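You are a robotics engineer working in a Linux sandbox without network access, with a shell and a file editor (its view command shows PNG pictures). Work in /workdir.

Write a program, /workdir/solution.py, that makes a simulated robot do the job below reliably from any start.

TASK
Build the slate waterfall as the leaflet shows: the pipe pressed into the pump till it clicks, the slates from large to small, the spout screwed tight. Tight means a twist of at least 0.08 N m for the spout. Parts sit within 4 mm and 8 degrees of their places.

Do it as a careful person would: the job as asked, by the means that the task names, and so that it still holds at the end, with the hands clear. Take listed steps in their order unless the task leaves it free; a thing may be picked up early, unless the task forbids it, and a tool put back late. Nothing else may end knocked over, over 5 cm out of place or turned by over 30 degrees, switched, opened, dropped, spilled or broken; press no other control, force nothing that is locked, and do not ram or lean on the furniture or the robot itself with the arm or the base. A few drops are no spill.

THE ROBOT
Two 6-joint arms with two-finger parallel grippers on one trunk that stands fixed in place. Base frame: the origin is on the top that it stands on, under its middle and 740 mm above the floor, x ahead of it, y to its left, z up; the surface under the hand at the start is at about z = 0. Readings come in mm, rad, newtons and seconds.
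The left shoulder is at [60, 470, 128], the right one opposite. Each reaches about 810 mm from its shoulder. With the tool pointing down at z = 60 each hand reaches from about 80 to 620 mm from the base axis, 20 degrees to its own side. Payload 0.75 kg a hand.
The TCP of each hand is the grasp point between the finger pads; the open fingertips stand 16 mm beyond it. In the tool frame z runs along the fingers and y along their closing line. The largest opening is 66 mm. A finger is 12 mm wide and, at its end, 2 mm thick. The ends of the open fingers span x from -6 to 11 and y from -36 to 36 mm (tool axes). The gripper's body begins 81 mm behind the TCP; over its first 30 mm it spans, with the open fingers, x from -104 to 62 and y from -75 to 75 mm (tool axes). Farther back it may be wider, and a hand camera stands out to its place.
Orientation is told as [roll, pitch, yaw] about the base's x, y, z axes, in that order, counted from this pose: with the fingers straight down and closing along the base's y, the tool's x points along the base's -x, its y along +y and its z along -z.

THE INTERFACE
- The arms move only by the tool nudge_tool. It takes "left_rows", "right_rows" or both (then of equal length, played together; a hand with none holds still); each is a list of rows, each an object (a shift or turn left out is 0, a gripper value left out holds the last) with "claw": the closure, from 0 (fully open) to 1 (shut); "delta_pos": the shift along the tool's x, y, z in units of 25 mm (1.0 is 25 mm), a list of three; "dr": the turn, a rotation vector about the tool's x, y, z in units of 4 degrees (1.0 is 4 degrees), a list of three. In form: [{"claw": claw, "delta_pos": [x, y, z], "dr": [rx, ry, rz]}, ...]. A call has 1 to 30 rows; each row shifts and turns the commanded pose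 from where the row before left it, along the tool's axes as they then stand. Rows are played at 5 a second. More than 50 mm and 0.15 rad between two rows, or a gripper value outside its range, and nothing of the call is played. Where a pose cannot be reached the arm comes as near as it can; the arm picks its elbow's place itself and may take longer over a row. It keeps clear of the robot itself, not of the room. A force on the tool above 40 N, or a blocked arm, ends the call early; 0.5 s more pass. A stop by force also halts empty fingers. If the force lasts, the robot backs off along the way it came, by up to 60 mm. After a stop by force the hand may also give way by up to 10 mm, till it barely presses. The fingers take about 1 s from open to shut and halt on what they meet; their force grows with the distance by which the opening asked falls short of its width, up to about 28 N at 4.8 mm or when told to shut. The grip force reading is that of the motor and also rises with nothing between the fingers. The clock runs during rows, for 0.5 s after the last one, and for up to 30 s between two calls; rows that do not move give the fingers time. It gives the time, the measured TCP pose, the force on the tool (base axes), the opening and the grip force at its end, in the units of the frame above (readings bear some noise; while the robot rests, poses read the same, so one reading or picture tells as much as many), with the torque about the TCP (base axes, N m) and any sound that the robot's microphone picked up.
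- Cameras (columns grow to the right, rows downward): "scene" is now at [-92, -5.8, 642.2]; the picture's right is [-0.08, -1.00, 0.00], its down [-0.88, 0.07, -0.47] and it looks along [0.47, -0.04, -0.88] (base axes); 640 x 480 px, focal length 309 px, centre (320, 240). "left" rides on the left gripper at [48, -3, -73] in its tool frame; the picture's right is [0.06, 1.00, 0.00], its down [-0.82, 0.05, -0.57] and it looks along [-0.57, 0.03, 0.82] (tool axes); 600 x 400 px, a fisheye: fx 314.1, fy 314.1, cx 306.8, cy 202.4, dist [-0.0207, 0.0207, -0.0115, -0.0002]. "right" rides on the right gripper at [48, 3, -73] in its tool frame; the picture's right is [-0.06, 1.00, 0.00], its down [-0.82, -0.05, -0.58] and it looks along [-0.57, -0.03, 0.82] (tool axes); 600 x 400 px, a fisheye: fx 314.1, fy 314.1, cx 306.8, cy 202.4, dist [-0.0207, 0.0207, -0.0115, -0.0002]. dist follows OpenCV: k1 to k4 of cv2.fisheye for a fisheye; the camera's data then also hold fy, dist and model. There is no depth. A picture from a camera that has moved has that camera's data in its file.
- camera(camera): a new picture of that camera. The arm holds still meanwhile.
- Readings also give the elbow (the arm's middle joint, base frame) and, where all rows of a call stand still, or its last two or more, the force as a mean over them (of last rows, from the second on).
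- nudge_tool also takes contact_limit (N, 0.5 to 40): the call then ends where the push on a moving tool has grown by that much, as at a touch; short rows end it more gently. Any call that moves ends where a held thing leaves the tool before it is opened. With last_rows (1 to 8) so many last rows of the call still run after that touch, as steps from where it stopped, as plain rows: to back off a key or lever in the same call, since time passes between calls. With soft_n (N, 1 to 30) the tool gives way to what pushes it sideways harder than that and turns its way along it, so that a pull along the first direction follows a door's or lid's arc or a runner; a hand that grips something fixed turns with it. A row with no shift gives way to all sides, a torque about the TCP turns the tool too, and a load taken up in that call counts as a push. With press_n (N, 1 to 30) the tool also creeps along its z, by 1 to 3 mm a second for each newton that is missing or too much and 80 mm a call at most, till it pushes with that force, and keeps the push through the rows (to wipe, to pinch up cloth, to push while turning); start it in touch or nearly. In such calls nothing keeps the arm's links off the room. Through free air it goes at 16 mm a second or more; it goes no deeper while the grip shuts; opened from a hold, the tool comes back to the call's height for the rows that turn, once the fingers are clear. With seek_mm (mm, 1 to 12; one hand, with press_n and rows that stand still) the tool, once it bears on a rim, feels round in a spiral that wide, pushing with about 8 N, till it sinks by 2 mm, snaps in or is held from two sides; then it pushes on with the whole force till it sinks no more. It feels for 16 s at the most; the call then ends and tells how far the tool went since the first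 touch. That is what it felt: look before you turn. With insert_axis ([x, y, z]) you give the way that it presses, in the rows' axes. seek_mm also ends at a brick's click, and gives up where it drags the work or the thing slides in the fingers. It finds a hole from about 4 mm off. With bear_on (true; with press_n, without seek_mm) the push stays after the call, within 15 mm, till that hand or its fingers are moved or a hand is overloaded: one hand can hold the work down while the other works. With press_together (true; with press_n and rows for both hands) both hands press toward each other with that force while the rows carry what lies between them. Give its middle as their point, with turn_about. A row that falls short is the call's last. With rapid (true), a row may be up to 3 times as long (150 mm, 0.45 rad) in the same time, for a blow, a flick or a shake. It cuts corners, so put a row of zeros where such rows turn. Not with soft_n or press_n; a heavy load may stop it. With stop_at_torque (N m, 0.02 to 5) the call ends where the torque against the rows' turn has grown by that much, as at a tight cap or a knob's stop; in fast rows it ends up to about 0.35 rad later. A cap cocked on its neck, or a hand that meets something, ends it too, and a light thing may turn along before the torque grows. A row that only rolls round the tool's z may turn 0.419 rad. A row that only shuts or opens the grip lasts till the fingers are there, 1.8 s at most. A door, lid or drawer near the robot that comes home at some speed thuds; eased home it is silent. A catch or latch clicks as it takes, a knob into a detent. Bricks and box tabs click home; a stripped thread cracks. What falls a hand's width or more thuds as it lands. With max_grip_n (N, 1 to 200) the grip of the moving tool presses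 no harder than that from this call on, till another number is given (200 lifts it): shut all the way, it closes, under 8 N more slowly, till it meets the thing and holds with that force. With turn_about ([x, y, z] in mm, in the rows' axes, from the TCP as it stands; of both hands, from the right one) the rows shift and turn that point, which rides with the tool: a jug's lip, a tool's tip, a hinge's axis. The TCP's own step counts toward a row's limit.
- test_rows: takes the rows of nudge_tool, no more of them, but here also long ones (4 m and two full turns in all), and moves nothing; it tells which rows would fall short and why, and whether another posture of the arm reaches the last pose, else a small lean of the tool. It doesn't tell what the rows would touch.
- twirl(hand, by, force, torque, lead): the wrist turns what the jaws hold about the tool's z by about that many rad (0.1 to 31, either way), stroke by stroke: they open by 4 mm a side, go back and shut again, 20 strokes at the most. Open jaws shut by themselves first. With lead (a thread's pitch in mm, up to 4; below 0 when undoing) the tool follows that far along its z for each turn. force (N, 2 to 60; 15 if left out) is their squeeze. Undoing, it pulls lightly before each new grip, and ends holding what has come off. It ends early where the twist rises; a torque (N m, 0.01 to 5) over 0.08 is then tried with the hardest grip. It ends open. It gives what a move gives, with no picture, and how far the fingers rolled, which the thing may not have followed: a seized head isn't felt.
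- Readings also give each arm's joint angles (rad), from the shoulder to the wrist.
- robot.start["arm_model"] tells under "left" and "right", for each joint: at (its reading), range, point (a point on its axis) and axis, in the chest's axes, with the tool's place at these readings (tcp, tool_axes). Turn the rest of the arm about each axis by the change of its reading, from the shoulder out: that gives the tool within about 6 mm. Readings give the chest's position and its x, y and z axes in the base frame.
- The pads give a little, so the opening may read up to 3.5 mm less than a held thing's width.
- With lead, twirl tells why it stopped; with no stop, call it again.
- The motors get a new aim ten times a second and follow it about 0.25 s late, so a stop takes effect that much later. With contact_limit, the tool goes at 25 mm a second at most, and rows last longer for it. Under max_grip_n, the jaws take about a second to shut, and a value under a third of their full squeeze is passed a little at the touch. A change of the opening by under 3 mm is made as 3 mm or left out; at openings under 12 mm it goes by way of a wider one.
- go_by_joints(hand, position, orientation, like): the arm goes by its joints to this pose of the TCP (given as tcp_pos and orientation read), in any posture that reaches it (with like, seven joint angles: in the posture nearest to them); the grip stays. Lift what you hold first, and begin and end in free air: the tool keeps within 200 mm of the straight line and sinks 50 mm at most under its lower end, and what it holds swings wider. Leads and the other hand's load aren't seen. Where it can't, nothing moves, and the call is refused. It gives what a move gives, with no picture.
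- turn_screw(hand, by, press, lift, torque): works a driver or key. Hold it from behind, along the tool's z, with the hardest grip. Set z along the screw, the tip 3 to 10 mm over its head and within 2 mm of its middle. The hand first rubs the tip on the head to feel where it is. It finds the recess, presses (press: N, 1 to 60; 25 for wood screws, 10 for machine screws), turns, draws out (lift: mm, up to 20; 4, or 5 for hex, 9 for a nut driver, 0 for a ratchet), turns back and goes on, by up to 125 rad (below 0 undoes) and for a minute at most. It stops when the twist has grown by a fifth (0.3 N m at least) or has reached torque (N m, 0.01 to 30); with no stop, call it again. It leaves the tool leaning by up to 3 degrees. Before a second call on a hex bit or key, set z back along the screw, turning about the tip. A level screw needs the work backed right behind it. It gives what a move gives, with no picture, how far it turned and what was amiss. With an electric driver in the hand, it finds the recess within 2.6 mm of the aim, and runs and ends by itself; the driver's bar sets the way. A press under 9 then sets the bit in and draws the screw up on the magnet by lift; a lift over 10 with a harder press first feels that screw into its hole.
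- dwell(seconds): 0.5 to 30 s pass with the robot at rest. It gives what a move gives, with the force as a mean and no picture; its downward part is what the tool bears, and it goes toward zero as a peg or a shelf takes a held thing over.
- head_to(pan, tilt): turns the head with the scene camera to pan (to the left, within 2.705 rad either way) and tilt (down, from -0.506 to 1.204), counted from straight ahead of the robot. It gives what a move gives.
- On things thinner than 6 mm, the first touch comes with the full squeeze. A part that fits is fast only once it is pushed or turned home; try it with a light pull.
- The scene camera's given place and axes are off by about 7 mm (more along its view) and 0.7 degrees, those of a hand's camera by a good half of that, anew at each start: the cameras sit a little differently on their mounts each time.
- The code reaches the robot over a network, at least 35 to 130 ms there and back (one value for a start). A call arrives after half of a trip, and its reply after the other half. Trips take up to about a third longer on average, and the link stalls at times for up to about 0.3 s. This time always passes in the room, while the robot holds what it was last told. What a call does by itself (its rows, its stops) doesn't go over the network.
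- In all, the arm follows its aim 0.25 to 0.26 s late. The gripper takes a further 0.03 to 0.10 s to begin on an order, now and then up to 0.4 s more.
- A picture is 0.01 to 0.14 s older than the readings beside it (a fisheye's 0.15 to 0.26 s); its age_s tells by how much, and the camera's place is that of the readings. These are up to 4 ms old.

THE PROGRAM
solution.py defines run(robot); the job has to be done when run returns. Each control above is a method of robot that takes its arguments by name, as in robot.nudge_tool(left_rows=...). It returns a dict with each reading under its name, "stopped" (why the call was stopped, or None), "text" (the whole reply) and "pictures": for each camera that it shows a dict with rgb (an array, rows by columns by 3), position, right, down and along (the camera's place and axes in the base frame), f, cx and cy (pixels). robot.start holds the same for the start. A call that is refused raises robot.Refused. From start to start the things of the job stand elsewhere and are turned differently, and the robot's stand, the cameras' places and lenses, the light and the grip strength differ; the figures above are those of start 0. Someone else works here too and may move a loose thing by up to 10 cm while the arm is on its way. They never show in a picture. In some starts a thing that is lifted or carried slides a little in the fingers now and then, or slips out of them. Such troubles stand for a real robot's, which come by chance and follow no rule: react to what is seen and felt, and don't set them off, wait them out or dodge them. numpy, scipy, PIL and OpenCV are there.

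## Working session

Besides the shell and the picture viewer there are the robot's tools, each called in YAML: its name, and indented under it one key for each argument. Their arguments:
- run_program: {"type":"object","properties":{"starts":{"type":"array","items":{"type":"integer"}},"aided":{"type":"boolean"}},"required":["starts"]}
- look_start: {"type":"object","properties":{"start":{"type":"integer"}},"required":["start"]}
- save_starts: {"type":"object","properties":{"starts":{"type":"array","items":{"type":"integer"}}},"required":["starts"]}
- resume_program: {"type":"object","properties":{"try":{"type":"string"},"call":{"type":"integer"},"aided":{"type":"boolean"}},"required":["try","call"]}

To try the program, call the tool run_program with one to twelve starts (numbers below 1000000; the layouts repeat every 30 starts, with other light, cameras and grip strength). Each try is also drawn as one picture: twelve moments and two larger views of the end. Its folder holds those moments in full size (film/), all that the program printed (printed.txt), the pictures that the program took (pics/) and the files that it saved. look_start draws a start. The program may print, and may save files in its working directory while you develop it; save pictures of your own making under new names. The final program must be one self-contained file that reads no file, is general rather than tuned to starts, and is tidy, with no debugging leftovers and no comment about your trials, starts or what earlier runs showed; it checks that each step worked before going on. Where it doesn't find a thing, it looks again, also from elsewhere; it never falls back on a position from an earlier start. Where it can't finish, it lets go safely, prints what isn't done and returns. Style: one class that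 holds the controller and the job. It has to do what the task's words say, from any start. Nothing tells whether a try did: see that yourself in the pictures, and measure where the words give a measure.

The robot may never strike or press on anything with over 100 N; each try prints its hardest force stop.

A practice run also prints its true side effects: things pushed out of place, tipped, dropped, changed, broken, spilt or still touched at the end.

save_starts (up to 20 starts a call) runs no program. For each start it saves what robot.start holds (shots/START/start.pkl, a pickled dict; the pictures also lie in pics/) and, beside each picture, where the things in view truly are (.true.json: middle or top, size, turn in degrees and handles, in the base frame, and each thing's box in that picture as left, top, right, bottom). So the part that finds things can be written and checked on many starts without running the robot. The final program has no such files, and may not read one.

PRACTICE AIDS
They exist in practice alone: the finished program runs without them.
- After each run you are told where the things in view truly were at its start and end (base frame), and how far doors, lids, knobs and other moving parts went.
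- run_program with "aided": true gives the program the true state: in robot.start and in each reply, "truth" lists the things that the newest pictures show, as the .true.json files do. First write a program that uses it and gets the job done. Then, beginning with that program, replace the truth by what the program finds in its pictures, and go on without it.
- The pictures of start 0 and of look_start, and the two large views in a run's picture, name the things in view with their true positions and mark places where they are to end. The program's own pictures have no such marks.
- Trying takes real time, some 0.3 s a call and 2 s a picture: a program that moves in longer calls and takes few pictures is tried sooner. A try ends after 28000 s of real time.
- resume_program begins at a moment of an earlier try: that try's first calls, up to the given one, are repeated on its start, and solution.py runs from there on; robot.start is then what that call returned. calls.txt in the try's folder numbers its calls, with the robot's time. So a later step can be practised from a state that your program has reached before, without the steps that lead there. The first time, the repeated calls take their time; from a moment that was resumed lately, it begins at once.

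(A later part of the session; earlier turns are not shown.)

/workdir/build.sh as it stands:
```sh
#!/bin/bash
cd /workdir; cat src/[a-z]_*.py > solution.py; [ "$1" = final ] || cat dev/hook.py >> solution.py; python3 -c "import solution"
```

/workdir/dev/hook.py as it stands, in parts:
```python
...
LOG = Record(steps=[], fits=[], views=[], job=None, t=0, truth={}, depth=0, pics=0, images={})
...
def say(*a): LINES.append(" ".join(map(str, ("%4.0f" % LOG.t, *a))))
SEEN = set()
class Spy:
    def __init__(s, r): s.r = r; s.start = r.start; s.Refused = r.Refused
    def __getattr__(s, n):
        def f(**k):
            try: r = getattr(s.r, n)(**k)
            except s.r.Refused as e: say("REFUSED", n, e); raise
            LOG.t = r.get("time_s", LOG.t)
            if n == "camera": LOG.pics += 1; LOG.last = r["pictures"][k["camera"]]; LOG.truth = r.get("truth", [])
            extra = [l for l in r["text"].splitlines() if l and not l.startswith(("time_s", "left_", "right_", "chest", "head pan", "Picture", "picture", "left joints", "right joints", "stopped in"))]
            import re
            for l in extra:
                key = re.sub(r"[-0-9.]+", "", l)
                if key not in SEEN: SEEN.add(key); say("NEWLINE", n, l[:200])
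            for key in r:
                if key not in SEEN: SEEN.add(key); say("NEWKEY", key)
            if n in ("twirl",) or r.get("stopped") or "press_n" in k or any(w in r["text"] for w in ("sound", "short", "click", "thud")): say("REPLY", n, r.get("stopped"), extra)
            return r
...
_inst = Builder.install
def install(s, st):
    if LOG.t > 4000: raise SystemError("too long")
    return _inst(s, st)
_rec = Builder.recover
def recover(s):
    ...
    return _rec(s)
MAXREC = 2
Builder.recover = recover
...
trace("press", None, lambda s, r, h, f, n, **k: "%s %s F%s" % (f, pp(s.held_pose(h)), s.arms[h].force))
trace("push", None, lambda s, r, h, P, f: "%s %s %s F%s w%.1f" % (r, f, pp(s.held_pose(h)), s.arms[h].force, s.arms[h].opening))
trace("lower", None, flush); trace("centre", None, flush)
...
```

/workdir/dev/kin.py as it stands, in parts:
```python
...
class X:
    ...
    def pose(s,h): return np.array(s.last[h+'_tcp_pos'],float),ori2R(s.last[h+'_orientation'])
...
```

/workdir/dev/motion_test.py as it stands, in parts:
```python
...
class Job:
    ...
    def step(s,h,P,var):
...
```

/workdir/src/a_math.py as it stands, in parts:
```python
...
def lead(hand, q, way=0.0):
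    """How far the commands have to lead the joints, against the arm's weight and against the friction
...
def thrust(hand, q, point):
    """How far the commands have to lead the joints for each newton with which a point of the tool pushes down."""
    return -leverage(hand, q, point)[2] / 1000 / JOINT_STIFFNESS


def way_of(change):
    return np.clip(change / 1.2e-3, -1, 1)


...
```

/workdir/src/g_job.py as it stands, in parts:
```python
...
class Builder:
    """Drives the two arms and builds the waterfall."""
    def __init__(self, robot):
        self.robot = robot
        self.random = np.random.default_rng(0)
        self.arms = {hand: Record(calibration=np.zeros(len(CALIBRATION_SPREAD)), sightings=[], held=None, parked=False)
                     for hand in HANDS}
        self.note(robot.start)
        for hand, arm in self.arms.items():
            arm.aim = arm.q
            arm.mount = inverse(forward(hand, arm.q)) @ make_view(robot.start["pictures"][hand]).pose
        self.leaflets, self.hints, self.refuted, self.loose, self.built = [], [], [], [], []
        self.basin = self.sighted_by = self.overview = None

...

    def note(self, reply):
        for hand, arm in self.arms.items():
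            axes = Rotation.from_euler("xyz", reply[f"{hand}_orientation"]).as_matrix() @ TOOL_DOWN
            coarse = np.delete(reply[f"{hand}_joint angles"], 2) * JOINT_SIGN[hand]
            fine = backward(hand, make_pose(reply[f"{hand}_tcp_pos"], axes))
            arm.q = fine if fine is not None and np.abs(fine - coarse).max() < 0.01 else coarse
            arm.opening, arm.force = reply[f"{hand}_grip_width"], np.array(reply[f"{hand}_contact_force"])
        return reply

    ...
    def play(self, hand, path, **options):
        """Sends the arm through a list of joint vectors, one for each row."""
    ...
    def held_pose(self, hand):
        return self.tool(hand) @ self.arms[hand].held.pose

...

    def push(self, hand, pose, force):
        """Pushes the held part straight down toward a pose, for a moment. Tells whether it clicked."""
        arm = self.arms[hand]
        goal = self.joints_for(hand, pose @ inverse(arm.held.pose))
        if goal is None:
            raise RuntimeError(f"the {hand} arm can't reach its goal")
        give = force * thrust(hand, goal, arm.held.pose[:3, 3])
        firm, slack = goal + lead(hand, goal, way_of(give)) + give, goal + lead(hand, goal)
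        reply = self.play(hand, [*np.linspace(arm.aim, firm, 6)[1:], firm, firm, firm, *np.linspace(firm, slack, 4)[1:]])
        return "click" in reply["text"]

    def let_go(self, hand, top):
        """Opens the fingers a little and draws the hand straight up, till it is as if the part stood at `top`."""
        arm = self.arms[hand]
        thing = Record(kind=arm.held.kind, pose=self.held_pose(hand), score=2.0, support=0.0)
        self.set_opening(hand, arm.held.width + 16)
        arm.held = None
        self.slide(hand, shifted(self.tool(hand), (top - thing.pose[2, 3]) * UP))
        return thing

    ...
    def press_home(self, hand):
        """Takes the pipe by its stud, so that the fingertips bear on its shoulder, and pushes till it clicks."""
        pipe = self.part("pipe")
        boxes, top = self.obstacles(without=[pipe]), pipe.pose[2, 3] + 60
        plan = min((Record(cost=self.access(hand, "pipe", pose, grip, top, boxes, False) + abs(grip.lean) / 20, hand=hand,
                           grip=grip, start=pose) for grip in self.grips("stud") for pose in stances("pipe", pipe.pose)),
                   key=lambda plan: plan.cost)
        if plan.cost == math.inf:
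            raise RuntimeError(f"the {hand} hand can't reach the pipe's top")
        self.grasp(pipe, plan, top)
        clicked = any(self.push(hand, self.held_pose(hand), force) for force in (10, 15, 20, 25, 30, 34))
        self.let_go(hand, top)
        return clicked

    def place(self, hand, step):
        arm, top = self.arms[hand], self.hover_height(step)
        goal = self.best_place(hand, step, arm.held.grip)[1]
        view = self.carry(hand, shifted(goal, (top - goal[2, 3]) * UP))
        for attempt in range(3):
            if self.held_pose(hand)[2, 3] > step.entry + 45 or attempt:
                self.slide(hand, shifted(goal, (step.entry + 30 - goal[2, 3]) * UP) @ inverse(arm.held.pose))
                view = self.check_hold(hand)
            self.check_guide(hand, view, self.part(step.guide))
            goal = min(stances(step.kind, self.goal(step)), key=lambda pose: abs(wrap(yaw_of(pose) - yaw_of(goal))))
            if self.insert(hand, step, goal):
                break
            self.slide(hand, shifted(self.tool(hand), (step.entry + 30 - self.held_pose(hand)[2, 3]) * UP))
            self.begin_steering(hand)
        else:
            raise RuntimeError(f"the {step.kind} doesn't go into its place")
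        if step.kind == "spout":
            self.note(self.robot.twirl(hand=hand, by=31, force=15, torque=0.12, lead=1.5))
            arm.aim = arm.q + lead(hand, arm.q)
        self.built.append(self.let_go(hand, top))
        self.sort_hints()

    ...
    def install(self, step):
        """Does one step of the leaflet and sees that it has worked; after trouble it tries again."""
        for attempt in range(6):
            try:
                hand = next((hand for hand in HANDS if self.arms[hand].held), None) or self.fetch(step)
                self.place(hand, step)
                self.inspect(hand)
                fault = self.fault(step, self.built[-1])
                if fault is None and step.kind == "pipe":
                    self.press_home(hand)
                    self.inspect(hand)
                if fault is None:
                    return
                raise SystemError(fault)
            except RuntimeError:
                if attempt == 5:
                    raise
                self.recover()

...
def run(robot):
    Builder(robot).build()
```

View /workdir/view/a.png

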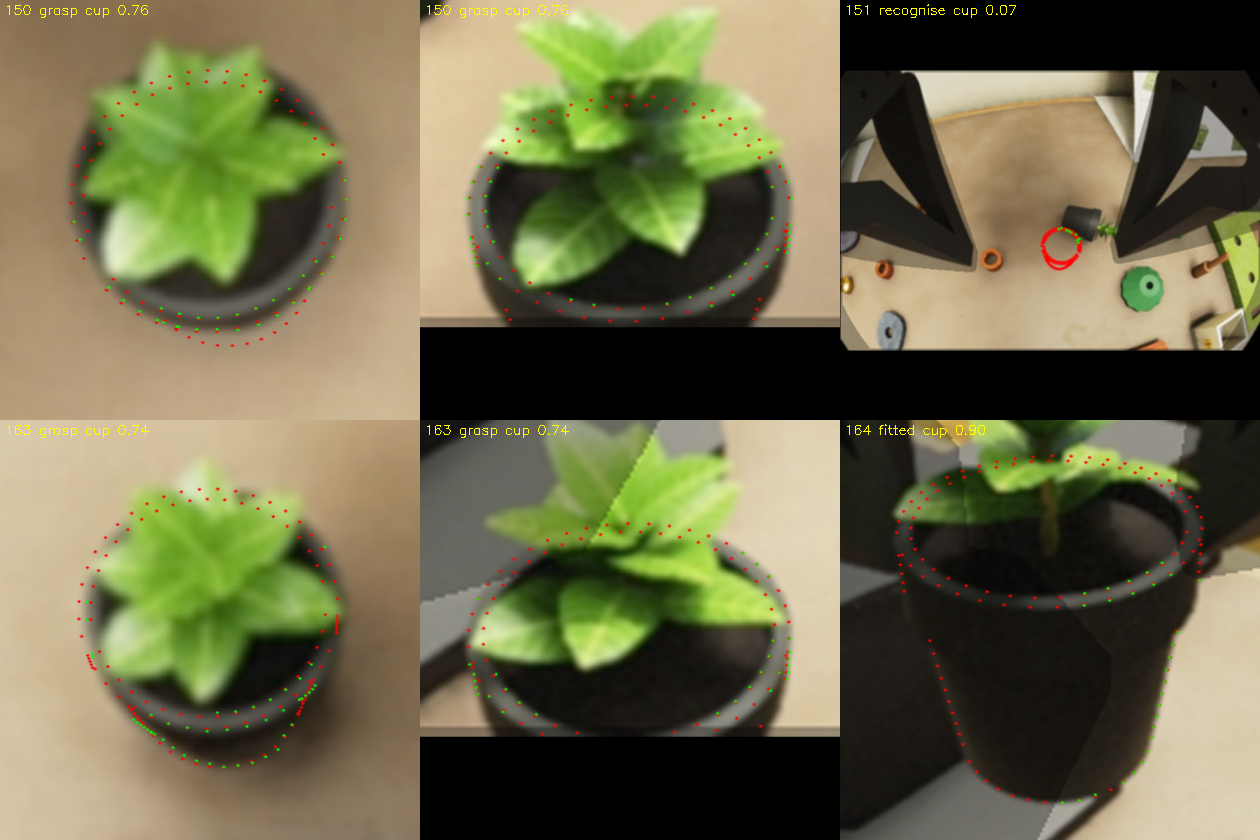

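```bash
cd /workdir && python3 - <<'E'
p='src/g_job.py'; s=open(p).read()
s=s.replace('''    def note(self, reply):
''','''    def note(self, reply):
        self.clicked |= any(sound in str(reply.get("heard")) for sound in ("snap", "click"))
''')
s=s.replace('''        self.note(robot.start)
''','''        self.clicked = False
        self.note(robot.start)
''')
old=s[s.index('    def push(self'):s.index('    def let_go(self')]
s=s.replace(old,'''    def push(self, hand, forces):
        """Pushes the held pipe straight down, harder each time, till it clicks."""
        arm = self.arms[hand]
        rest = arm.q
        for force in forces:
            if not self.clicked:
                give = force * thrust(hand, rest, arm.held.pose[:3, 3])
                firm, slack = rest + lead(hand, rest, way_of(give)) + give, rest + lead(hand, rest)
                self.play(hand, [*np.linspace(arm.aim, firm, 6)[1:], firm, firm, firm, *np.linspace(firm, slack, 4)[1:]])

''')
s=s.replace('''        clicked = any(self.push(hand, self.held_pose(hand), force) for force in (10, 15, 20, 25, 30, 34))
        self.let_go(hand, top)
        return clicked
''','''        self.push(hand, (15, 20, 25, 30))
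        self.let_go(hand, top)
''')
s=s.replace('''        if step.kind == "spout":
            self.note(self.robot.twirl''','''        if step.kind == "pipe":
            self.push(hand, (11, 14, 17))
        if step.kind == "spout":
            self.note(self.robot.twirl''')
s=s.replace('if fault is None and step.kind == "pipe":','if fault is None and step.kind == "pipe" and not self.clicked:')
open(p,'w').write(s)
p='dev/hook.py'; s=open(p).read()
s=s.replace('lambda s, r, h, P, f: "%s %s %s F%s w%.1f" % (r, f,','lambda s, r, h, f: "%s %s %s F%s w%.1f" % (s.clicked, f,')
s=s.replace('''            import re
            for l in extra:
                key = re.sub(r"[-0-9.]+", "", l)
                if key not in SEEN: SEEN.add(key); say("NEWLINE", n, l[:200])
            for key in r:
                if key not in SEEN: SEEN.add(key); say("NEWKEY", key)
''','').replace('("sound", "short", "click", "thud")','("heard", "short")').replace("SEEN = set()\n","")
s=s.replace('''    return _inst(s, st)
''','''    try: return _inst(s, st)
    except (RuntimeError, SystemError) as e:
        if st.kind != "cup" or any(a.held for a in s.arms.values()): raise
        say("SKIPPED cup", e); LOG.rec = 0
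Builder.install = install
''').replace("MAXREC = 2","MAXREC = 5")
open(p,'w').write(s)
E
./build.sh; cat > st <<'E'
#!/bin/bash
# st run...: short story of each run
for r in "$@"; do echo "## $(ls -d /workdir/runs/$r* | xargs basename) $(tail -2 /workdir/runs/$r*/printed.txt | tr '\n' ' ' | cut -c1-200)"
grep -E "TROUBLE|REPLY|REFUSED|SKIPPED|confirm -> False|insert -> False|enter -> False|put_down|FAULT" /workdir/runs/$r*/log.txt | sed 's/; the commanded pose is now the measured one//; s/nudge_tool//' | cut -c1-${W:-170}
grep "install ==" /workdir/runs/$r*/log.txt | awk '{printf "%s:%s ", $4, $1}'; echo; done
E
chmod +x st
```

```text
(no output)
```

run_program:
  starts: [60,62,64,65]
  aided: true

```text
start 60: the program ran to its end; ended at 2598 s after 2534 calls; force stops 0; side effects: fall spout is still touched; picture: runs/040_start60/film.png
truly, at the start (base frame, mm): waterfall basin middle [178.0, 9.0, 28.0], turned 2.0 degrees; cordless pump middle [396.0, 75.0, 17.0], turned -100.0 degrees; filter jacket middle [35.0, 168.0, 13.0], turned -119.0 degrees; basin deck middle [334.0, 295.0, 11.0], turned -90.0 degrees; largest slate middle [189.0, -203.0, 5.0], turned -84.0 degrees; spacer middle [347.0, -129.0, 7.0], turned -92.0 degrees; large slate middle [414.0, -182.0, 5.0], turned -84.0 degrees; spacer middle [355.0, -453.0, 7.0], turned 47.0 degrees; middle slate middle [386.0, -47.0, 5.0], turned 47.0 degrees; spacer middle [357.0, -303.0, 7.0], turned -123.0 degrees; small slate middle [31.0, -131.0, 5.0], turned -117.0 degrees; spacer middle [438.0, -363.0, 7.0], turned -86.0 degrees; smallest slate middle [276.0, -313.0, 5.0], turned 160.0 degrees; plant cup middle [161.0, -342.0, 33.0], turned -166.0 degrees; plant cup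 middle [349.0, -509.0, 33.0], turned -8.0 degrees; riser pipe middle [158.0, 322.0, 84.0], turned -101.0 degrees
truly, at the end (base frame, mm): waterfall basin middle [178.0, 10.0, 28.0], turned 2.0 degrees; basin deck middle [177.0, 10.0, 57.0], turned 2.0 degrees; largest slate middle [178.0, 11.0, 72.0], turned 2.0 degrees; spacer middle [178.0, 11.0, 156.0], turned -61.0 degrees; large slate middle [178.0, 11.0, 96.0], turned -118.0 degrees; middle slate middle [178.0, 11.0, 120.0], turned 121.0 degrees; small slate middle [178.0, 11.0, 144.0], turned -159.0 degrees; spacer middle [178.0, 11.0, 108.0], turned -55.0 degrees; smallest slate middle [178.0, 11.0, 168.0], turned 88.0 degrees; plant cup middle [254.0, 58.0, 56.0], turned 73.0 degrees; plant cup middle [100.0, -39.0, 56.0], turned 33.0 degrees; riser pipe middle [178.0, 10.0, 105.0], turned -142.0 degrees; spout middle [179.0, 15.0, 230.0], turned 90.0 degrees; rake head middle [55.0, 695.0, 22.0], turned -90.0 degrees; wiper head middle [5.0, 635.0, 23.0], turned -90.0 degrees; brush head middle [-45.0, 695.0, 20.0], turned -90.0 degrees
RuntimeError("the spout doesn't go into its place")
END t=2598 cpu=35 pics=174

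start 62: the program ran to its end; ended at 2420 s after 1625 calls; force stops 0; side effects: none; picture: runs/040_start62/film.png
truly, at the start (base frame, mm): waterfall basin middle [286.0, 12.0, 28.0], turned -85.0 degrees; cordless pump middle [442.0, 16.0, 17.0], turned 48.0 degrees; filter jacket middle [112.0, 22.0, 13.0], turned 101.0 degrees; basin deck middle [373.0, 255.0, 11.0], turned -94.0 degrees; largest slate middle [240.0, -215.0, 5.0], turned -90.0 degrees; spacer middle [506.0, -321.0, 7.0], turned -64.0 degrees; large slate middle [459.0, -503.0, 5.0], turned -24.0 degrees; spacer middle [46.0, -291.0, 7.0], turned 81.0 degrees; middle slate middle [45.0, -136.0, 5.0], turned 86.0 degrees; spacer middle [171.0, -325.0, 7.0], turned -16.0 degrees; small slate middle [431.0, -348.0, 5.0], turned 8.0 degrees; spacer middle [357.0, -202.0, 7.0], turned -127.0 degrees; smallest slate middle [437.0, -157.0, 5.0], turned 172.0 degrees; plant cup middle [436.0, -257.0, 33.0], turned -176.0 degrees; plant cup middle [556.0, -411.0, 33.0], turned 120.0 degrees; riser pipe middle [214.0, 358.0, 84.0], turned -60.0 degrees
truly, at the end (base frame, mm): waterfall basin middle [286.0, 12.0, 28.0], turned -85.0 degrees; basin deck middle [285.0, 13.0, 57.0], turned -85.0 degrees; largest slate middle [285.0, 13.0, 72.0], turned -86.0 degrees; spacer middle [286.0, 14.0, 108.0], turned -15.0 degrees; large slate middle [286.0, 13.0, 96.0], turned -25.0 degrees; middle slate middle [286.0, 14.0, 120.0], turned 33.0 degrees; small slate middle [286.0, 14.0, 144.0], turned 113.0 degrees; smallest slate middle [286.0, 14.0, 168.0], turned 175.0 degrees; plant cup middle [233.0, 87.0, 56.0], turned -158.0 degrees; plant cup middle [556.0, -411.0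, 33.0], turned 120.0 degrees; riser pipe middle [285.0, 13.0, 105.0], turned 79.0 degrees; spout middle [292.0, -4.0, 188.0], turned -32.0 degrees; cottage roof middle [250.0, -590.0, 16.0], turned -90.0 degrees; chimney middle [260.0, -520.0, 19.0], turned -90.0 degrees; cottage middle [250.0, -685.0, 26.0], turned -90.0 degrees; wiper head middle [55.0, 635.0, 23.0], turned -90.0 degrees
SystemError('too many recoveries')
END t=2420 cpu=55 pics=290

start 64: the program ran to its end; ended at 2352 s after 1693 calls; force stops 0; side effects: fall spout is still touched; picture: runs/040_start64/film.png
truly, at the start (base frame, mm): waterfall basin middle [327.0, -47.0, 28.0], turned -180.0 degrees; cordless pump middle [373.0, 103.0, 17.0], turned 180.0 degrees; filter jacket middle [44.0, 266.0, 13.0], turned -48.0 degrees; basin deck middle [402.0, 277.0, 11.0], turned 93.0 degrees; largest slate middle [264.0, -266.0, 5.0], turned -102.0 degrees; spacer middle [452.0, -161.0, 7.0], turned -16.0 degrees; large slate middle [161.0, -125.0, 5.0], turned 98.0 degrees; spacer middle [180.0, -322.0, 7.0], turned 118.0 degrees; middle slate middle [23.0, -155.0, 5.0], turned 67.0 degrees; spacer middle [245.0, -415.0, 7.0], turned 65.0 degrees; small slate middle [588.0, -348.0, 5.0], turned 40.0 degrees; spacer middle [445.0, -376.0, 7.0], turned 26.0 degrees; smallest slate middle [421.0, -304.0, 5.0], turned -140.0 degrees; plant cup middle [372.0, -187.0, 33.0], turned -172.0 degrees; plant cup middle [534.0, -237.0, 33.0], turned -16.0 degrees; riser pipe middle [274.0, 248.0, 84.0], turned -101.0 degrees
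truly, at the end (base frame, mm): waterfall basin middle [327.0, -47.0, 28.0], turned -180.0 degrees; basin deck middle [328.0, -43.0, 67.0], turned 0.0 degrees; largest slate middle [328.0, -42.0, 82.0], turned 0.0 degrees; large slate middle [328.0, -42.0, 106.0], turned 60.0 degrees; spacer middle [328.0, -42.0, 166.0], turned 130.0 degrees; middle slate middle [328.0, -42.0, 130.0], turned 120.0 degrees; spacer middle [328.0, -42.0, 142.0], turned -86.0 degrees; small slate middle [328.0, -42.0, 154.0], turned 19.0 degrees; smallest slate middle [329.0, -42.0, 178.0], turned -96.0 degrees; plant cup middle [123.0, 4.0, 33.0], turned -127.0 degrees; plant cup middle [251.0, -89.0, 67.0], turned -11.0 degrees; riser pipe middle [328.0, -43.0, 121.0], turned 157.0 degrees; spout middle [328.0, -42.0, 211.0], turned 96.0 degrees; wiper head middle [55.0, 635.0, 23.0], turned -90.0 degrees; rake head middle [105.0, 695.0, 22.0], turned -90.0 degrees; leaflet middle [598.0, 27.0, 133.0], turned -89.0 degrees
RuntimeError('the right arm finds no way with the spout')
END t=2352 cpu=56 pics=277

start 65: the program ran to its end; ended at 2623 s after 1636 calls; force stops 0; side effects: none; picture: runs/040_start65/film.png
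truly, at the start (base frame, mm): waterfall basin middle [316.0, 134.0, 28.0], turned -85.0 degrees; cordless pump middle [453.0, 51.0, 17.0], turned -42.0 degrees; filter jacket middle [75.0, 139.0, 13.0], turned -122.0 degrees; basin deck middle [428.0, 460.0, 11.0], turned -104.0 degrees; largest slate middle [280.0, -186.0, 5.0], turned -66.0 degrees; spacer middle [621.0, -236.0, 7.0], turned -149.0 degrees; large slate middle [127.0, 44.0, 5.0], turned -172.0 degrees; spacer middle [447.0, -91.0, 7.0], turned 29.0 degrees; middle slate middle [400.0, -194.0, 5.0], turned -124.0 degrees; spacer middle [614.0, -349.0, 7.0], turned -157.0 degrees; small slate middle [68.0, -314.0, 5.0], turned 108.0 degrees; spacer middle [541.0, -209.0, 7.0], turned -17.0 degrees; smallest slate middle [372.0, -348.0, 5.0], turned -173.0 degrees; plant cup middle [198.0, -313.0, 33.0], turned 149.0 degrees; plant cup middle [443.0, -316.0, 33.0], turned 4.0 degrees; riser pipe middle [281.0, 443.0, 84.0], turned -92.0 degrees
truly, at the end (base frame, mm): waterfall basin middle [316.0, 134.0, 28.0], turned -85.0 degrees; basin deck middle [317.0, 134.0, 57.0], turned 95.0 degrees; largest slate middle [317.0, 132.0, 72.0], turned -85.0 degrees; spacer middle [320.0, 131.0, 132.0], turned -84.0 degrees; large slate middle [318.0, 131.0, 96.0], turned -26.0 degrees; middle slate middle [319.0, 130.0, 120.0], turned 35.0 degrees; spacer middle [614.0, -349.0, 7.0], turned -157.0 degrees; small slate middle [68.0, -314.0, 5.0], turned 108.0 degrees; smallest slate middle [372.0, -348.0, 5.0], turned -173.0 degrees; plant cup middle [369.0, 61.0, 56.0], turned 172.0 degrees; plant cup middle [429.0, -277.0, 20.0], turned 4.0 degrees; riser pipe middle [319.0, 131.0, 106.0], turned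 105.0 degrees; spout middle [399.0, -93.0, 15.0], turned -81.0 degrees; cottage middle [250.0, -585.0, 26.0], turned -90.0 degrees; cottage roof middle [250.0, -490.0, 16.0], turned -90.0 degrees; chimney middle [260.0, -420.0, 19.0], turned -90.0 degrees
RuntimeError('no spacer was found')
END t=2623 cpu=63 pics=331
```

```bash
cd /workdir; ./st 040_start60 040_start62 040_start64 040_start65 | uniq -f1
```

```text
## 040_start60 RuntimeError("the spout doesn't go into its place") END t=2598 cpu=35 pics=174 
 301 REPLY  None ['heard: snap']
1341 insert -> False rel (0.7 -0.4 7.3 y0.4 t1.2)
1393 insert -> False rel (-1.9 -0.4 7.3 y0.2 t0.6)
1400 insert -> False rel (0.2 0.7 32.1 y-0.0 t0.1)
1402 TROUBLE in place the spout doesn't go into its place
1486 enter -> False after 90 steps: 186:0.3,0.4,-1.9|2 182:0.0,-0.0,2.0|4 189:-0.4,-0.8,1.7|2 186:-0.0,0.3,-1.9|8 182:0.1,0.6,2.0|11 189:-1.7,-0.6,-0.1|-4 186:-0.2,0.1,0.
1486 insert -> False rel (-1.9 -0.8 11.2 y0.1 t0.2)
1571 enter -> False after 91 steps: 186:-0.2,-0.5,-1.9|2 182:-0.3,-0.6,2.0|0 189:0.4,0.9,0.2|2 186:-0.5,-0.2,1.6|2 182:-0.1,-0.3,1.9|4 189:1.2,-0.3,-0.7|-4 186:0.3,-0.2,1
1571 insert -> False rel (-1.8 -0.4 10.9 y0.0 t0.1)
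1654 enter -> False after 90 steps: 186:-0.6,1.0,0.8|3 182:-0.5,0.3,1.9|3 189:-0.1,-0.2,0.5|2 186:0.0,-0.9,0.7|-1 182:0.1,0.5,1.9|8 189:-0.4,-0.2,0.3|-3 186:0.1,-0.2,-0.4
1654 insert -> False rel (-1.9 -0.4 10.6 y-0.2 t0.3)
1657 TROUBLE in place the spout doesn't go into its place
1740 enter -> False after 90 steps: 188:0.0,0.2,0.5|3 184:-0.3,0.1,2.4|2 192:0.5,-1.0,1.0|2 188:0.3,0.1,-0.8|-1 184:0.1,1.1,2.6|12 192:0.3,-0.8,-1.6|-3 188:0.3,0.4,0.4|2 
1740 insert -> False rel (-1.9 -1.2 13.6 y-0.1 t0.3)
1824 enter -> False after 90 steps: 186:-0.6,-0.3,0.3|3 182:-0.6,-0.9,1.9|3 189:-0.2,-2.0,1.0|1 186:-0.1,0.3,0.2|1 182:0.1,0.3,2.0|3 189:-0.4,-0.4,-0.0|-3 186:0.4,0.7,1.0
1824 insert -> False rel (-1.5 0.2 10.3 y-0.0 t0.4)
1908 enter -> False after 90 steps: 186:-0.3,-0.4,-0.9|2 182:0.7,-0.1,2.0|2 189:-0.2,0.9,-0.9|0 186:-0.7,-0.9,0.0|2 182:-0.4,-0.7,2.7|2 189:-0.9,0.2,0.9|-3 186:-0.1,0.2,1
1908 insert -> False rel (-1.4 -0.9 10.5 y0.0 t0.2)
1910 TROUBLE in place the spout doesn't go into its place
1996 insert -> False rel (-0.9 -0.9 7.3 y0.1 t0.6)
2079 enter -> False after 90 steps: 185:-0.2,0.2,-1.4|3 181:0.0,-0.1,2.0|3 188:-0.4,-0.0,-0.2|2 185:-0.5,-0.9,0.7|2 181:-0.6,-0.5,2.1|3 188:0.0,0.2,-0.5|-4 185:0.3,0.6,-2
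2079 insert -> False rel (-2.3 -1.5 10.3 y-0.2 t0.1)
2165 enter -> False after 92 steps: 188:0.1,-0.3,0.2|3 185:0.3,0.5,-0.4|1 181:0.3,1.2,2.1|3 188:1.1,-0.9,-0.3|-4 185:0.9,0.7,-0.2|2 181:0.6,0.3,1.9|3 188:-0.2,0.1,0.8|-4 
2165 insert -> False rel (-0.8 -0.5 6.9 y-0.1 t0.7)
2167 TROUBLE in place the spout doesn't go into its place
2251 enter -> False after 91 steps: 185:-0.3,0.2,-0.1|2 181:-0.6,0.2,1.9|4 188:0.0,-0.5,-0.0|2 185:-0.5,-0.1,-1.1|1 181:-0.3,-0.2,1.9|3 188:-0.8,-1.0,-0.4|-3 185:-0.5,0.3
2251 insert -> False rel (-2.3 -0.7 10.2 y-0.0 t0.6)
2337 enter -> False after 93 steps: 185:0.9,-1.0,-1.0|1 181:0.6,-0.1,2.0|2 188:0.1,-1.1,1.5|2 185:-0.1,0.4,-1.2|0 181:-0.0,0.7,2.1|2 188:-0.6,1.1,-1.6|-3 185:1.0,0.7,-0.5
2337 insert -> False rel (-2.7 0.2 9.4 y0.2 t0.2)
2420 enter -> False after 90 steps: 186:-0.0,0.4,-1.9|2 182:-0.2,0.5,2.1|3 189:-0.2,-1.0,-1.7|1 186:-0.3,-0.3,0.2|2 182:-0.1,0.4,1.9|2 189:-0.9,0.5,0.2|-3 186:-0.6,0.5,-0
2420 insert -> False rel (-2.1 0.3 10.7 y-0.0 t0.3)
2423 TROUBLE in place the spout doesn't go into its place
2506 enter -> False after 91 steps: 186:-0.4,-0.4,-2.2|2 182:-0.2,0.8,2.0|8 189:-0.8,-0.6,-1.3|1 186:0.1,-0.5,1.0|2 182:0.7,-0.1,1.9|2 189:-0.2,-0.3,-1.6|-3 186:0.4,0.5,-
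2506 insert -> False rel (-1.7 -0.7 10.2 y-0.0 t0.4)
2589 enter -> False after 90 steps: 186:-0.3,0.4,-2.1|2 182:-0.2,0.4,1.9|2 189:0.4,-0.4,-0.5|1 186:0.1,-0.3,0.3|1 182:-0.1,0.4,2.2|3 189:1.1,0.6,0.8|-4 186:0.7,-0.6,1.1|2
2589 insert -> False rel (-0.5 -1.0 10.8 y0.0 t0.6)
2596 insert -> False rel (-0.3 -0.6 38.9 y-0.0 t0.0)
2598 TROUBLE in place the spout doesn't go into its place
pump:106 jacket:171 pipe:240 deck:317 cup:415 cup:570 largest:652 spacer:737 large:821 spacer:894 middle:969 spacer:1036 small:1108 spacer:1174 smallest:1234 spout:1297 
## 040_start62 SystemError('too many recoveries') END t=2420 cpu=55 pics=290 
 217 TROUBLE in pick the left arm finds no way to the pipe
 278 insert -> False rel (4.7 0.4 -0.4 y0.1 t6.0)
 293 insert -> False rel (-0.4 -0.5 10.8 y0.1 t1.9)
 317 REPLY  None ['heard: snap']
 485 confirm -> False right cup (574.7 -409.2 0.0 y0.0 t0.0) 0.67 #171 true plant cup [556.0, -411.0, 33.0] y120
 707 TROUBLE in fetch no cup was found
1253 SKIPPED cup too many recoveries
1432 put_down (75.0 175.0 0.0 y90.0 t0.0)
1731 REPLY  None ["right hand out of reach, approached as far as the arm can: row 1 (row 1: the arm would meet the robot's body; short by 5.0 mm and 0.017 rad)"]
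1764 insert -> False rel (0.7 -0.2 -0.6 y0.2 t3.4)
1885 REPLY  None ["right hand out of reach, approached as far as the arm can: row 1 (row 1: the arm would meet the robot's body; short by 6.0 mm and 0.0 rad)"]
1886 REPLY  None ["right hand out of reach, approached as far as the arm can: row 1 (row 1: the arm would meet the robot's body; short by 5.0 mm and 0.0 rad)"]
1889 TROUBLE in pick the fingers didn't get the spacer
2052 put_down (125.0 0.0 0.0 y90.0 t0.0)
2098 TROUBLE in inspect the basin isn't where it was
2257 REPLY twirl the arm has no room for the strokes ['fingers rolled: 0.628', 'strokes: 3', 'stopped: the arm has no room for the strokes']
2279 TROUBLE in inspect the basin isn't where it was
2420 TROUBLE in fetch no spout was found
pump:90 jacket:150 pipe:210 deck:334 cup:416 cup:567 largest:1253 spacer:1326 large:1401 spacer:1548 middle:1644 spacer:1709 small:1804 spacer:1867 smallest:1966 spout:2027 
## 040_start64 RuntimeError('the right arm finds no way with the spout') END t=2352 cpu=56 pics=277 
 346 insert -> False rel (-3.7 -0.7 1.9 y-0.4 t7.1)
 370 REPLY  None ['heard: snap']
 456 REPLY  stopped in row 3 (left hand): it sank and bears again, or is held from two sides ['the left tool went since the first touch: [1.2, -0.8, -5.2]']
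 589 put_down (125.0 0.0 0.0 y90.0 t0.0)
 625 confirm -> False left cup (125.6 3.3 0.0 y89.9 t0.0) 2.00 #197 true plant cup [123.0, 4.0, 33.0] y-127
 773 TROUBLE in fetch no cup was found
1484 SKIPPED cup no cup was found
1911 insert -> False rel (5.0 0.6 -1.3 y0.0 t6.4)
2063 insert -> False rel (4.0 1.9 -1.3 y0.2 t7.0)
2177 REPLY  stopped in row 9 (right hand): the held thing left the tool []
2177 TROUBLE in pick the right arm was stopped: stopped in row 9 (right hand): the held thing left the tool
2184 confirm -> False right spout (357.6 -247.2 0.0 y0.0 t0.0) 3.00 #410
2262 insert -> False rel (-1.3 0.0 7.3 y-0.0 t0.3)
2296 insert -> False rel (-1.5 -0.5 7.0 y0.1 t0.1)
2342 insert -> False rel (-1.1 -0.3 7.1 y0.1 t0.4)
2345 TROUBLE in place the spout doesn't go into its place
2349 TROUBLE in lower the right arm can't reach its goal
2350 TROUBLE in place the right arm finds no way with the spout
pump:104 jacket:217 pipe:286 deck:386 cup:474 cup:563 largest:1484 spacer:1568 large:1642 spacer:1713 middle:1783 spacer:1848 small:1950 spacer:2018 smallest:2098 spout:2154 
## 040_start65 RuntimeError('no spacer was found') END t=2623 cpu=63 pics=331 
 437 REPLY  stopped in row 3 (left hand): it sank and bears again, or is held from two sides ['the left tool went since the first touch: [-2.0, 2.3, -5.4]']
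 534 REPLY  stopped in row 9 (right hand): the held thing left the tool ['heard: thud']
 534 TROUBLE in pick the right arm was stopped: stopped in row 9 (right hand): the held thing left the tool
 561 REPLY  stopped in row 7 (right hand): the held thing left the tool []
 561 TROUBLE in pick the right arm was stopped: stopped in row 7 (right hand): the held thing left the tool
 569 confirm -> False right cup (443.3 -316.1 0.0 y0.0 t0.0) 3.00 #173
 772 TROUBLE in fetch no cup was found
 926 confirm -> False right cup (364.0 -632.5 0.0 y0.0 t0.0) 0.53 #209
 930 confirm -> False right cup (303.4 -619.0 0.0 y0.0 t0.0) 0.48 #210
1054 TROUBLE in fetch no cup was found
1190 SKIPPED cup too many recoveries
1492 confirm -> False left spacer (521.4 656.1 0.0 y0.0 t0.0) 0.59 #296
1495 confirm -> False left spacer (631.9 655.1 0.0 y0.0 t0.0) 0.58 #297
1499 confirm -> False left spacer (596.2 654.0 0.0 y0.0 t0.0) 0.55 #298
1504 confirm -> False left spacer (495.2 655.6 0.0 y0.0 t0.0) 0.54 #299
1508 confirm -> False left spacer (686.7 654.8 0.0 y0.0 t0.0) 0.53 #300
1570 insert -> False rel (0.7 -1.2 55.3 y-0.0 t0.1)
1635 put_down (150.0 0.0 0.0 y90.0 t0.0)
1748 confirm -> False left spacer (406.8 657.0 0.0 y0.0 t0.0) 0.48 #351
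1752 confirm -> False left spacer (563.8 655.6 0.0 y0.0 t0.0) 0.47 #352
1758 confirm -> False left spacer (473.6 658.1 0.0 y0.0 t0.0) 0.45 #353
1777 confirm -> False left spacer (659.6 656.4 0.0 y0.0 t0.0) 0.45 #354
1799 confirm -> False right spacer (239.2 -45.8 0.0 y0.0 t0.0) 0.46 #355
1936 TROUBLE in inspect the basin isn't where it was
2077 TROUBLE in fetch no spacer was found
2098 confirm -> False left spacer (441.1 166.5 0.0 y0.0 t0.0) 0.45 #372
2215 TROUBLE in fetch no spacer was found
2366 confirm -> False left spacer (72.7 774.4 0.0 y0.0 t0.0) 0.48 #373
2489 TROUBLE in fetch no spacer was found
pump:103 jacket:163 pipe:225 deck:356 cup:455 cup:632 largest:1190 spacer:1292 large:1389 spacer:1485 middle:1610 spacer:1741 
```

```bash
cd /workdir && W=230 ./lg 040_start64 | sed -n '/=== pipe/,/=== cup/p' | grep -v "steps\|confirm" | head -48; echo; W=230 ./lg 040_start65 | sed -n '/=== pipe/,/=== deck/p' | grep -v "steps\|confirm"
```

```text
 286 install ======== pipe
 292 pick pipe left lean 41 w 12 cost 4.5 from (277.0 247.8 5.0 y75.0 t0.0) to (329.3 -47.3 26.0 y-29.6 t0.0)
 301 fit#90 grasp pipe sup 0.89 seen 1.00 moved [ 0.9 -0.  -0.3] [-0.  -0.2  0. ]
 316 check_hold -> #91 sup 0.90 moved [ 0.6 -0.8  0.2] [-0.1 -0.7 -0. ] at (276.9 247.5 100.0 y74.9 t0.5) w10.5
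 316 pick -> width 10.5
 316 place left
 324 check_hold -> #92 sup 0.82 moved [ 0. -0. -0.] [ 0. -0.  0.] at (327.9 -46.9 98.1 y-29.5 t0.2) w10.5
 326 check_hold -> #93 sup 0.84 moved [ 0. -0.  0.] [ 0. -0. -0.] at (328.0 -46.5 68.0 y-29.4 t0.2) w10.5
 326 fit#94 check_guide pump sup 0.95 seen 0.60 moved [-0.  -0.1  0.2] [-0. -0.  0.]
 330 lower -> 64:0.0,0.3,-2.3|1 58:-0.9,0.7,-1.6|2 53:-1.0,0.2,-1.1|3 49:-0.1,0.2,-0.4|2 46:-0.0,1.0,-0.6|1
 343 check_hold -> #95 sup 0.83 moved [0. 0. 0.] [ 0. -0. -0.] at (328.8 -46.0 32.1 y-29.6 t0.4) w10.5
 345 lower -> CONTACT 27:0.3,-0.1,0.5|1 24:0.6,-0.9,3.0|6 21:1.2,-1.4,5.9|8
 346 check_hold -> #105 sup 0.86 moved [-5.4  0.1  0.8] [-0.   7.6  0. ] at (325.8 -46.0 27.9 y-29.9 t7.1) w10.8
 346 insert -> False rel (-3.7 -0.7 1.9 y-0.4 t7.1)
 352 check_hold -> #115 sup 0.90 moved [ 4.6 -0.1 -0.6] [-0.2 -1.7  0. ] at (331.9 -48.9 66.3 y-29.5 t1.4) w10.8
 352 fit#116 check_guide pump sup 0.96 seen 0.51 moved [ 0.  -0.7 -0.2] [ 0.   0.  -0.1]
 356 lower -> 64:-0.6,0.6,-1.9|-2 58:-0.1,-0.3,-2.3|2 53:-0.6,-0.5,-0.4|2 49:-0.9,0.1,-1.1|2 46:-0.3,-0.5,0.7|1
 361 check_hold -> #117 sup 0.85 moved [ 0.  0. -0.] [-0. -0. -0.] at (328.7 -46.3 33.1 y-29.5 t0.1) w10.8
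 364 lower -> CONTACT 27:0.5,0.1,1.1|2 24:0.7,-0.2,2.6|5 21:1.1,-0.5,5.4|7
 365 check_hold -> #118 sup 0.90 moved [0. 0. 0.] [-0. -0.  0.] at (330.4 -46.7 26.5 y-29.8 t0.6) w10.8
 365 insert -> True rel (1.0 0.4 0.5 y-0.1 t0.6)
 370 REPLY nudge_tool None ['heard: snap']
 370 push -> True (11, 14, 17) (331.0 -46.9 25.3 y-29.7 t0.5) F[ 0.9 -1.7 -0.5] w10.8
 386 fit#122 measure pipe sup 0.90 seen 1.00 moved [-1.8  0.   0.8] [0.3 0.4 0. ] rel (-0.5 1.0 26.1 y-30.0 t0.3)
 386 inspect -> left basin (330.1 -47.1 -0.1 y0.2 t0.0) true waterfall basin [327.0, -47.0, 28.0] y-180
 386 install ======== deck
 392 pick deck left lean 41 w 28 cost 2.0 from (405.6 276.6 0.0 y-87.0 t0.0) to (329.5 -46.2 46.0 y-179.8 t0.0)
 401 fit#124 grasp deck sup 0.89 seen 0.78 moved [ 0.1 -0.5 -0. ] [ 0.  0. -0.]
 414 check_hold -> #125 sup 0.79 moved [-0.8  1.1  0.1] [-0.  -0.   0.1] at (406.2 275.7 97.3 y-86.9 t0.6) w27.3
 414 pick -> width 27.3
 414 place left
 421 check_hold -> #126 sup 0.81 moved [ 0.  0. -0.] [-0.  0. -0.] at (327.0 -46.7 203.6 y-179.7 t0.8) w27.3
 421 fit#127 check_guide pipe sup 0.00 seen 0.00 moved [0. 0. 0.] [ 0. -0.  0.]
 425 lower -> 198:-1.8,0.4,-5.6|2 192:-1.2,-0.4,-1.8|-0 187:-0.5,-0.1,-2.7|-0 183:-0.4,-0.0,-1.0|-0 180:-0.5,-0.3,-0.3|0
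 430 check_hold -> #128 sup 0.82 moved [ 0.  0. -0.] [-0. -0. -0.] at (328.3 -46.3 164.0 y-179.6 t0.3) w27.3
 450 lower -> CONTACT 152:-0.2,-0.4,0.4|-1 147:0.6,0.6,-1.4|1 142:1.3,0.8,-1.1|0 137:-0.2,-0.4,0.5|-1 132:-0.8,0.2,-1.6|-0 127:-0.1,0.9,-1.6|-2 122:-0.5,-0.3,0.3|0 .. 67:0.5,-0.3,0.0|0 62:0.0,0.0,0.2|1 57:0.2,0.4,0.8|0 52:-0.0,-0.
 451 check_hold -> #138 sup 0.80 moved [ 0.8 -0.2  0.1] [-0.7 -2.6  0.4] at (328.8 -47.2 50.8 y-179.4 t2.6) w27.0
 456 REPLY nudge_tool stopped in row 3 (left hand): it sank and bears again, or is held from two sides; the commanded pose is now the measured one ['the left tool went since the first touch: [1.2, -0.8, -5.2]']
 457 press -> 5 (330.3 -47.9 45.6 y-179.7 t1.8) F[-1.1  1.4 -0.1]
 458 check_hold -> #148 sup 0.88 moved [-0.4  0.1  0.1] [0.8 1.7 0. ] at (330.5 -47.8 45.5 y-179.6 t0.2) w27.0
 458 insert -> True rel (-1.1 1.6 -0.5 y0.2 t0.2)
 474 fit#152 measure pipe sup 0.92 seen 0.94 moved [-0.  -0.3  0.1] [-0.   0.1 -0. ] rel (-0.7 0.8 26.2 y-30.0 t0.3)
 474 fit#153 measure deck sup 0.96 seen 0.87 moved [ 0.4 -0.1 -0.3] [ 0.1 -0.1 -0. ] rel (0.1 -0.6 45.2 y-179.9 t0.1)
 474 inspect -> left basin (330.0 -47.0 0.0 y0.2 t0.0) true waterfall basin [327.0, -47.0, 28.0] y-180
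 474 install ======== cup

 225 install ======== pipe
 232 pick pipe left lean 41 w 12 cost 4.8 from (281.2 444.0 5.0 y-135.0 t0.0) to (318.1 135.2 26.0 y65.2 t0.0)
 246 fit#70 grasp pipe sup 0.73 seen 0.99 moved [-0.   0.7 -1.1] [ 0.  -0.2  0. ]
 260 check_hold -> #71 sup 0.90 moved [-0.2 -0.1  0.4] [0.2 0.2 0. ] at (281.2 445.5 100.1 y-134.9 t0.6) w10.5
 260 pick -> width 10.5
 260 place left
 274 check_hold -> #72 sup 0.76 moved [ 0.  0. -0.] [-0. -0. -0.] at (317.9 133.0 99.2 y64.9 t0.4) w10.5
 277 check_hold -> #73 sup 0.90 moved [0. 0. 0.] [-0. -0. -0.] at (317.1 133.5 69.1 y65.0 t0.4) w10.5
 277 fit#74 check_guide pump sup 0.81 seen 0.46 moved [ 0.4  0.7 -0.1] [ 0.  -0.  -0.1]
 281 lower -> 64:-0.1,-0.7,-1.0|1 58:0.3,0.5,-2.7|-0 53:-0.1,-0.7,0.7|0 49:-0.6,-0.9,1.4|1 46:-0.3,-0.6,0.0|2
 286 check_hold -> #75 sup 0.89 moved [0. 0. 0.] [ 0. -0.  0.] at (318.4 135.2 31.5 y65.2 t0.2) w10.5
 288 lower -> CONTACT 27:-0.5,-0.1,1.9|2 24:-0.3,-0.1,2.3|5 21:0.1,-0.1,5.2|9
 289 check_hold -> #85 sup 0.84 moved [ 1.1  0.4 -0.1] [ 0.5 -1.5 -0. ] at (319.3 135.9 26.2 y65.2 t1.6) w10.5
 289 insert -> True rel (1.1 -0.0 0.2 y0.1 t1.6)
 298 push -> False (11, 14, 17) (318.3 136.0 21.0 y65.1 t1.7) F[ 1.3 -0.5 -2.8] w10.9
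 314 fit#89 measure pipe sup 0.74 seen 1.00 moved [ 0.7 -0.3  1.1] [-0.7  1.  -0. ] rel (0.8 -0.5 22.2 y-29.9 t0.5)
 314 inspect -> left basin (318.4 135.7 0.0 y95.0 t0.0) true waterfall basin [316.0, 134.0, 28.0] y-85
 320 fit#90 grasp pipe sup 0.68 seen 1.00 moved [-1.7 -1.3  0.6] [-0.4  0.9 -0. ]
 342 push -> False (15, 20, 25, 30) (316.0 138.8 14.5 y-54.9 t0.8) F[ 1.1 -1.4 -1.7] w10.9
 345 press_home -> None
 356 fit#94 measure pipe sup 0.79 seen 1.00 moved [0.2 0.6 0. ] [ 0.4 -0.6  0. ] rel (-0.8 -0.3 22.8 y-29.9 t0.2)
 356 inspect -> left basin (318.5 135.8 -0.1 y95.0 t0.0) true waterfall basin [316.0, 134.0, 28.0] y-85
 356 install ======== deck
```

```bash
cd /workdir && W=200 ./lg 040_start64 "measure (pipe|deck|cup)|===" | awk '{$2="";print}' | sed 's/moved.*rel//' | head -50; W=260 ./lg 040_start64 | sed -n '/=== spout/,$p' | grep -v "steps\|confirm" | head -60
```

```text
104  ======== pump
217  ======== jacket
286  ======== pipe
386  measure pipe sup 0.90 seen 1.00  (-0.5 1.0 26.1 y-30.0 t0.3)
386  ======== deck
474  measure pipe sup 0.92 seen 0.94  (-0.7 0.8 26.2 y-30.0 t0.3)
474  measure deck sup 0.96 seen 0.87  (0.1 -0.6 45.2 y-179.9 t0.1)
474  ======== cup
502  measure pipe sup 0.87 seen 0.94  (0.0 0.8 25.7 y-30.0 t0.2)
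502  measure deck sup 0.93 seen 0.82  (0.2 -0.2 45.2 y-179.8 t0.2)
563  measure pipe sup 0.89 seen 0.94  (-0.4 1.2 25.9 y-30.0 t0.4)
563  measure deck sup 0.91 seen 0.78  (0.6 0.2 45.4 y-179.8 t0.3)
563  measure cup sup 0.83 seen 0.15  (-76.9 -45.5 22.9 y45.2 t0.3)
563  ======== cup
1484  ======== largest slate
1568  measure pipe sup 0.75 seen 0.85  (-0.7 1.8 24.7 y-30.0 t1.1)
1568  measure deck sup 0.95 seen 0.55  (0.4 1.0 45.6 y-179.8 t0.4)
1568  ======== spacer
1642  measure pipe sup 0.78 seen 0.79  (-0.0 0.4 25.8 y-30.0 t1.7)
1642  measure deck sup 0.96 seen 0.55  (0.5 1.1 45.6 y-180.0 t0.5)
1642  ======== large slate
1713  measure pipe sup 0.89 seen 0.72  (0.5 1.5 26.5 y-30.0 t1.7)
1713  measure deck sup 0.96 seen 0.46  (0.6 1.2 45.4 y-180.0 t0.6)
1713  ======== spacer
1783  measure pipe sup 0.89 seen 0.63  (1.0 1.0 26.9 y-30.0 t2.0)
1783  measure deck sup 0.95 seen 0.47  (0.5 1.2 45.5 y-179.9 t0.6)
1783  ======== middle slate
1848  measure pipe sup 0.91 seen 0.57  (0.2 0.6 26.6 y-30.0 t2.3)
1848  measure deck sup 0.95 seen 0.42  (0.5 1.2 45.2 y-180.0 t0.6)
1848  ======== spacer
1950  measure pipe sup 0.53 seen 0.48  (0.0 -1.7 24.8 y-30.0 t2.0)
1950  measure deck sup 0.95 seen 0.42  (0.5 1.1 45.5 y-179.9 t0.8)
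1950  ======== small slate
2018  measure pipe sup 0.74 seen 0.40  (-0.2 -0.2 25.6 y-30.0 t1.9)
2018  measure deck sup 0.96 seen 0.40  (0.5 1.2 45.5 y-179.9 t1.4)
2018  ======== spacer
2098  measure pipe sup 0.76 seen 0.33  (-0.9 -0.4 26.4 y-30.0 t3.3)
2098  measure deck sup 0.95 seen 0.40  (0.6 1.2 45.4 y-179.9 t3.0)
2098  ======== smallest slate
2154  measure pipe sup 0.78 seen 0.26  (-0.0 0.5 27.2 y-30.2 t7.2)
2154  measure deck sup 0.96 seen 0.39  (0.4 1.0 45.7 y-179.9 t7.1)
2154  ======== spout
2154 install ======== spout
2159 pick spout right lean 0 w 25 cost 1.6 from (358.5 -247.2 0.0 y30.0 t0.0) to (330.8 -42.4 173.0 y60.5 t0.0)
2165 fit#409 grasp spout sup 0.92 seen 1.00 moved [-0.1 -0.2  0.5] [0. 0. 0.]
2177 REPLY nudge_tool stopped in row 9 (right hand): the held thing left the tool; the commanded pose is now the measured one []
2177 TROUBLE in pick the right arm was stopped: stopped in row 9 (right hand): the held thing left the tool; the commanded pose is now the measured one
2177 recover 
2186 pick spout right lean 0 w 25 cost 1.7 from (334.4 -208.9 0.0 y45.0 t0.0) to (330.8 -42.4 173.0 y60.5 t0.0)
2192 fit#412 grasp spout sup 0.93 seen 1.00 moved [-0.1 -0.   0.1] [0. 0. 0.]
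2206 check_hold -> #413 sup 0.82 moved [-0.4  0.1  0.7] [-0.4 -0.8 -0. ] at (334.8 -209.6 99.8 y45.0 t0.5) w24.0
2206 pick -> width 24.0
2206 place right
2213 check_hold -> #414 sup 0.86 moved [-0. -0. -0.] [0. 0. 0.] at (330.8 -40.9 209.0 y60.5 t0.2) w24.0
2213 fit#415 check_guide pipe sup 0.67 seen 0.22 moved [-0.1 -1.  -0.1] [ 0.  0. -0.]
2217 lower -> 208:-0.3,0.6,-1.3|3 202:0.3,0.3,-1.0|4 197:0.3,0.2,-0.6|3 193:0.3,-0.3,0.4|3 190:0.3,-0.1,-1.7|2
2262 check_hold -> #416 sup 0.81 moved [-0.  0. -0.] [-0.  0. -0.] at (330.2 -43.5 180.3 y60.5 t0.3) w24.0
2262 insert -> False rel (-1.3 0.0 7.3 y-0.0 t0.3)
2268 check_hold -> #426 sup 0.80 moved [ 0.1 -0.1 -0.2] [-0.2 -1.2  0. ] at (330.7 -42.7 213.4 y60.5 t1.4) w24.0
2268 fit#427 check_guide pipe sup 0.38 seen 0.21 moved [ 0.8 -0.2 -0. ] [ 0.  0. -0.]
2272 lower -> 208:-0.3,0.0,0.4|-3 202:0.3,-0.3,-1.5|3 197:-0.6,0.6,-1.1|3 193:0.0,-0.4,-0.3|2 190:0.3,-0.4,-0.0|2
2296 check_hold -> #428 sup 0.75 moved [ 0. -0.  0.] [ 0.  0. -0.] at (330.6 -43.9 180.0 y60.5 t0.1) w24.0
2296 insert -> False rel (-1.5 -0.5 7.0 y0.1 t0.1)
2302 check_hold -> #438 sup 0.80 moved [ 0.  -0.   0.1] [-0.1 -1.3  0. ] at (331.2 -42.7 213.5 y60.5 t1.1) w24.0
2302 fit#439 check_guide pipe sup 0.47 seen 0.17 moved [0.3 1.  0.1] [ 0.  0. -0.]
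2306 lower -> 208:-0.8,0.2,-0.7|-5 202:-0.1,0.1,-0.8|3 197:0.6,-0.1,-1.3|3 193:0.0,0.7,-1.0|4 190:-0.4,0.5,-0.3|4
2342 check_hold -> #440 sup 0.73 moved [0. 0. 0.] [0. 0. 0.] at (330.5 -43.5 180.1 y60.6 t0.4) w24.0
2342 insert -> False rel (-1.1 -0.3 7.1 y0.1 t0.4)
2345 TROUBLE in place the spout doesn't go into its place
2345 recover 
2345 place right
2349 check_hold -> #450 sup 0.79 moved [0.2 0.1 0.1] [ 0.  -2.1  0. ] at (331.3 -42.2 196.2 y60.6 t0.5) w24.0
2349 fit#451 check_guide pipe sup 0.00 seen 0.00 moved [0. 0. 0.] [ 0.  0. -0.]
2349 TROUBLE in lower the right arm can't reach its goal
2349 recover 
2350 place right
2350 TROUBLE in place the right arm finds no way with the spout
2350 recover 
2351 place right
2351 TROUBLE in place the right arm finds no way with the spout
2351 recover 
2352 place right
2352 TROUBLE in place the right arm finds no way with the spout
```

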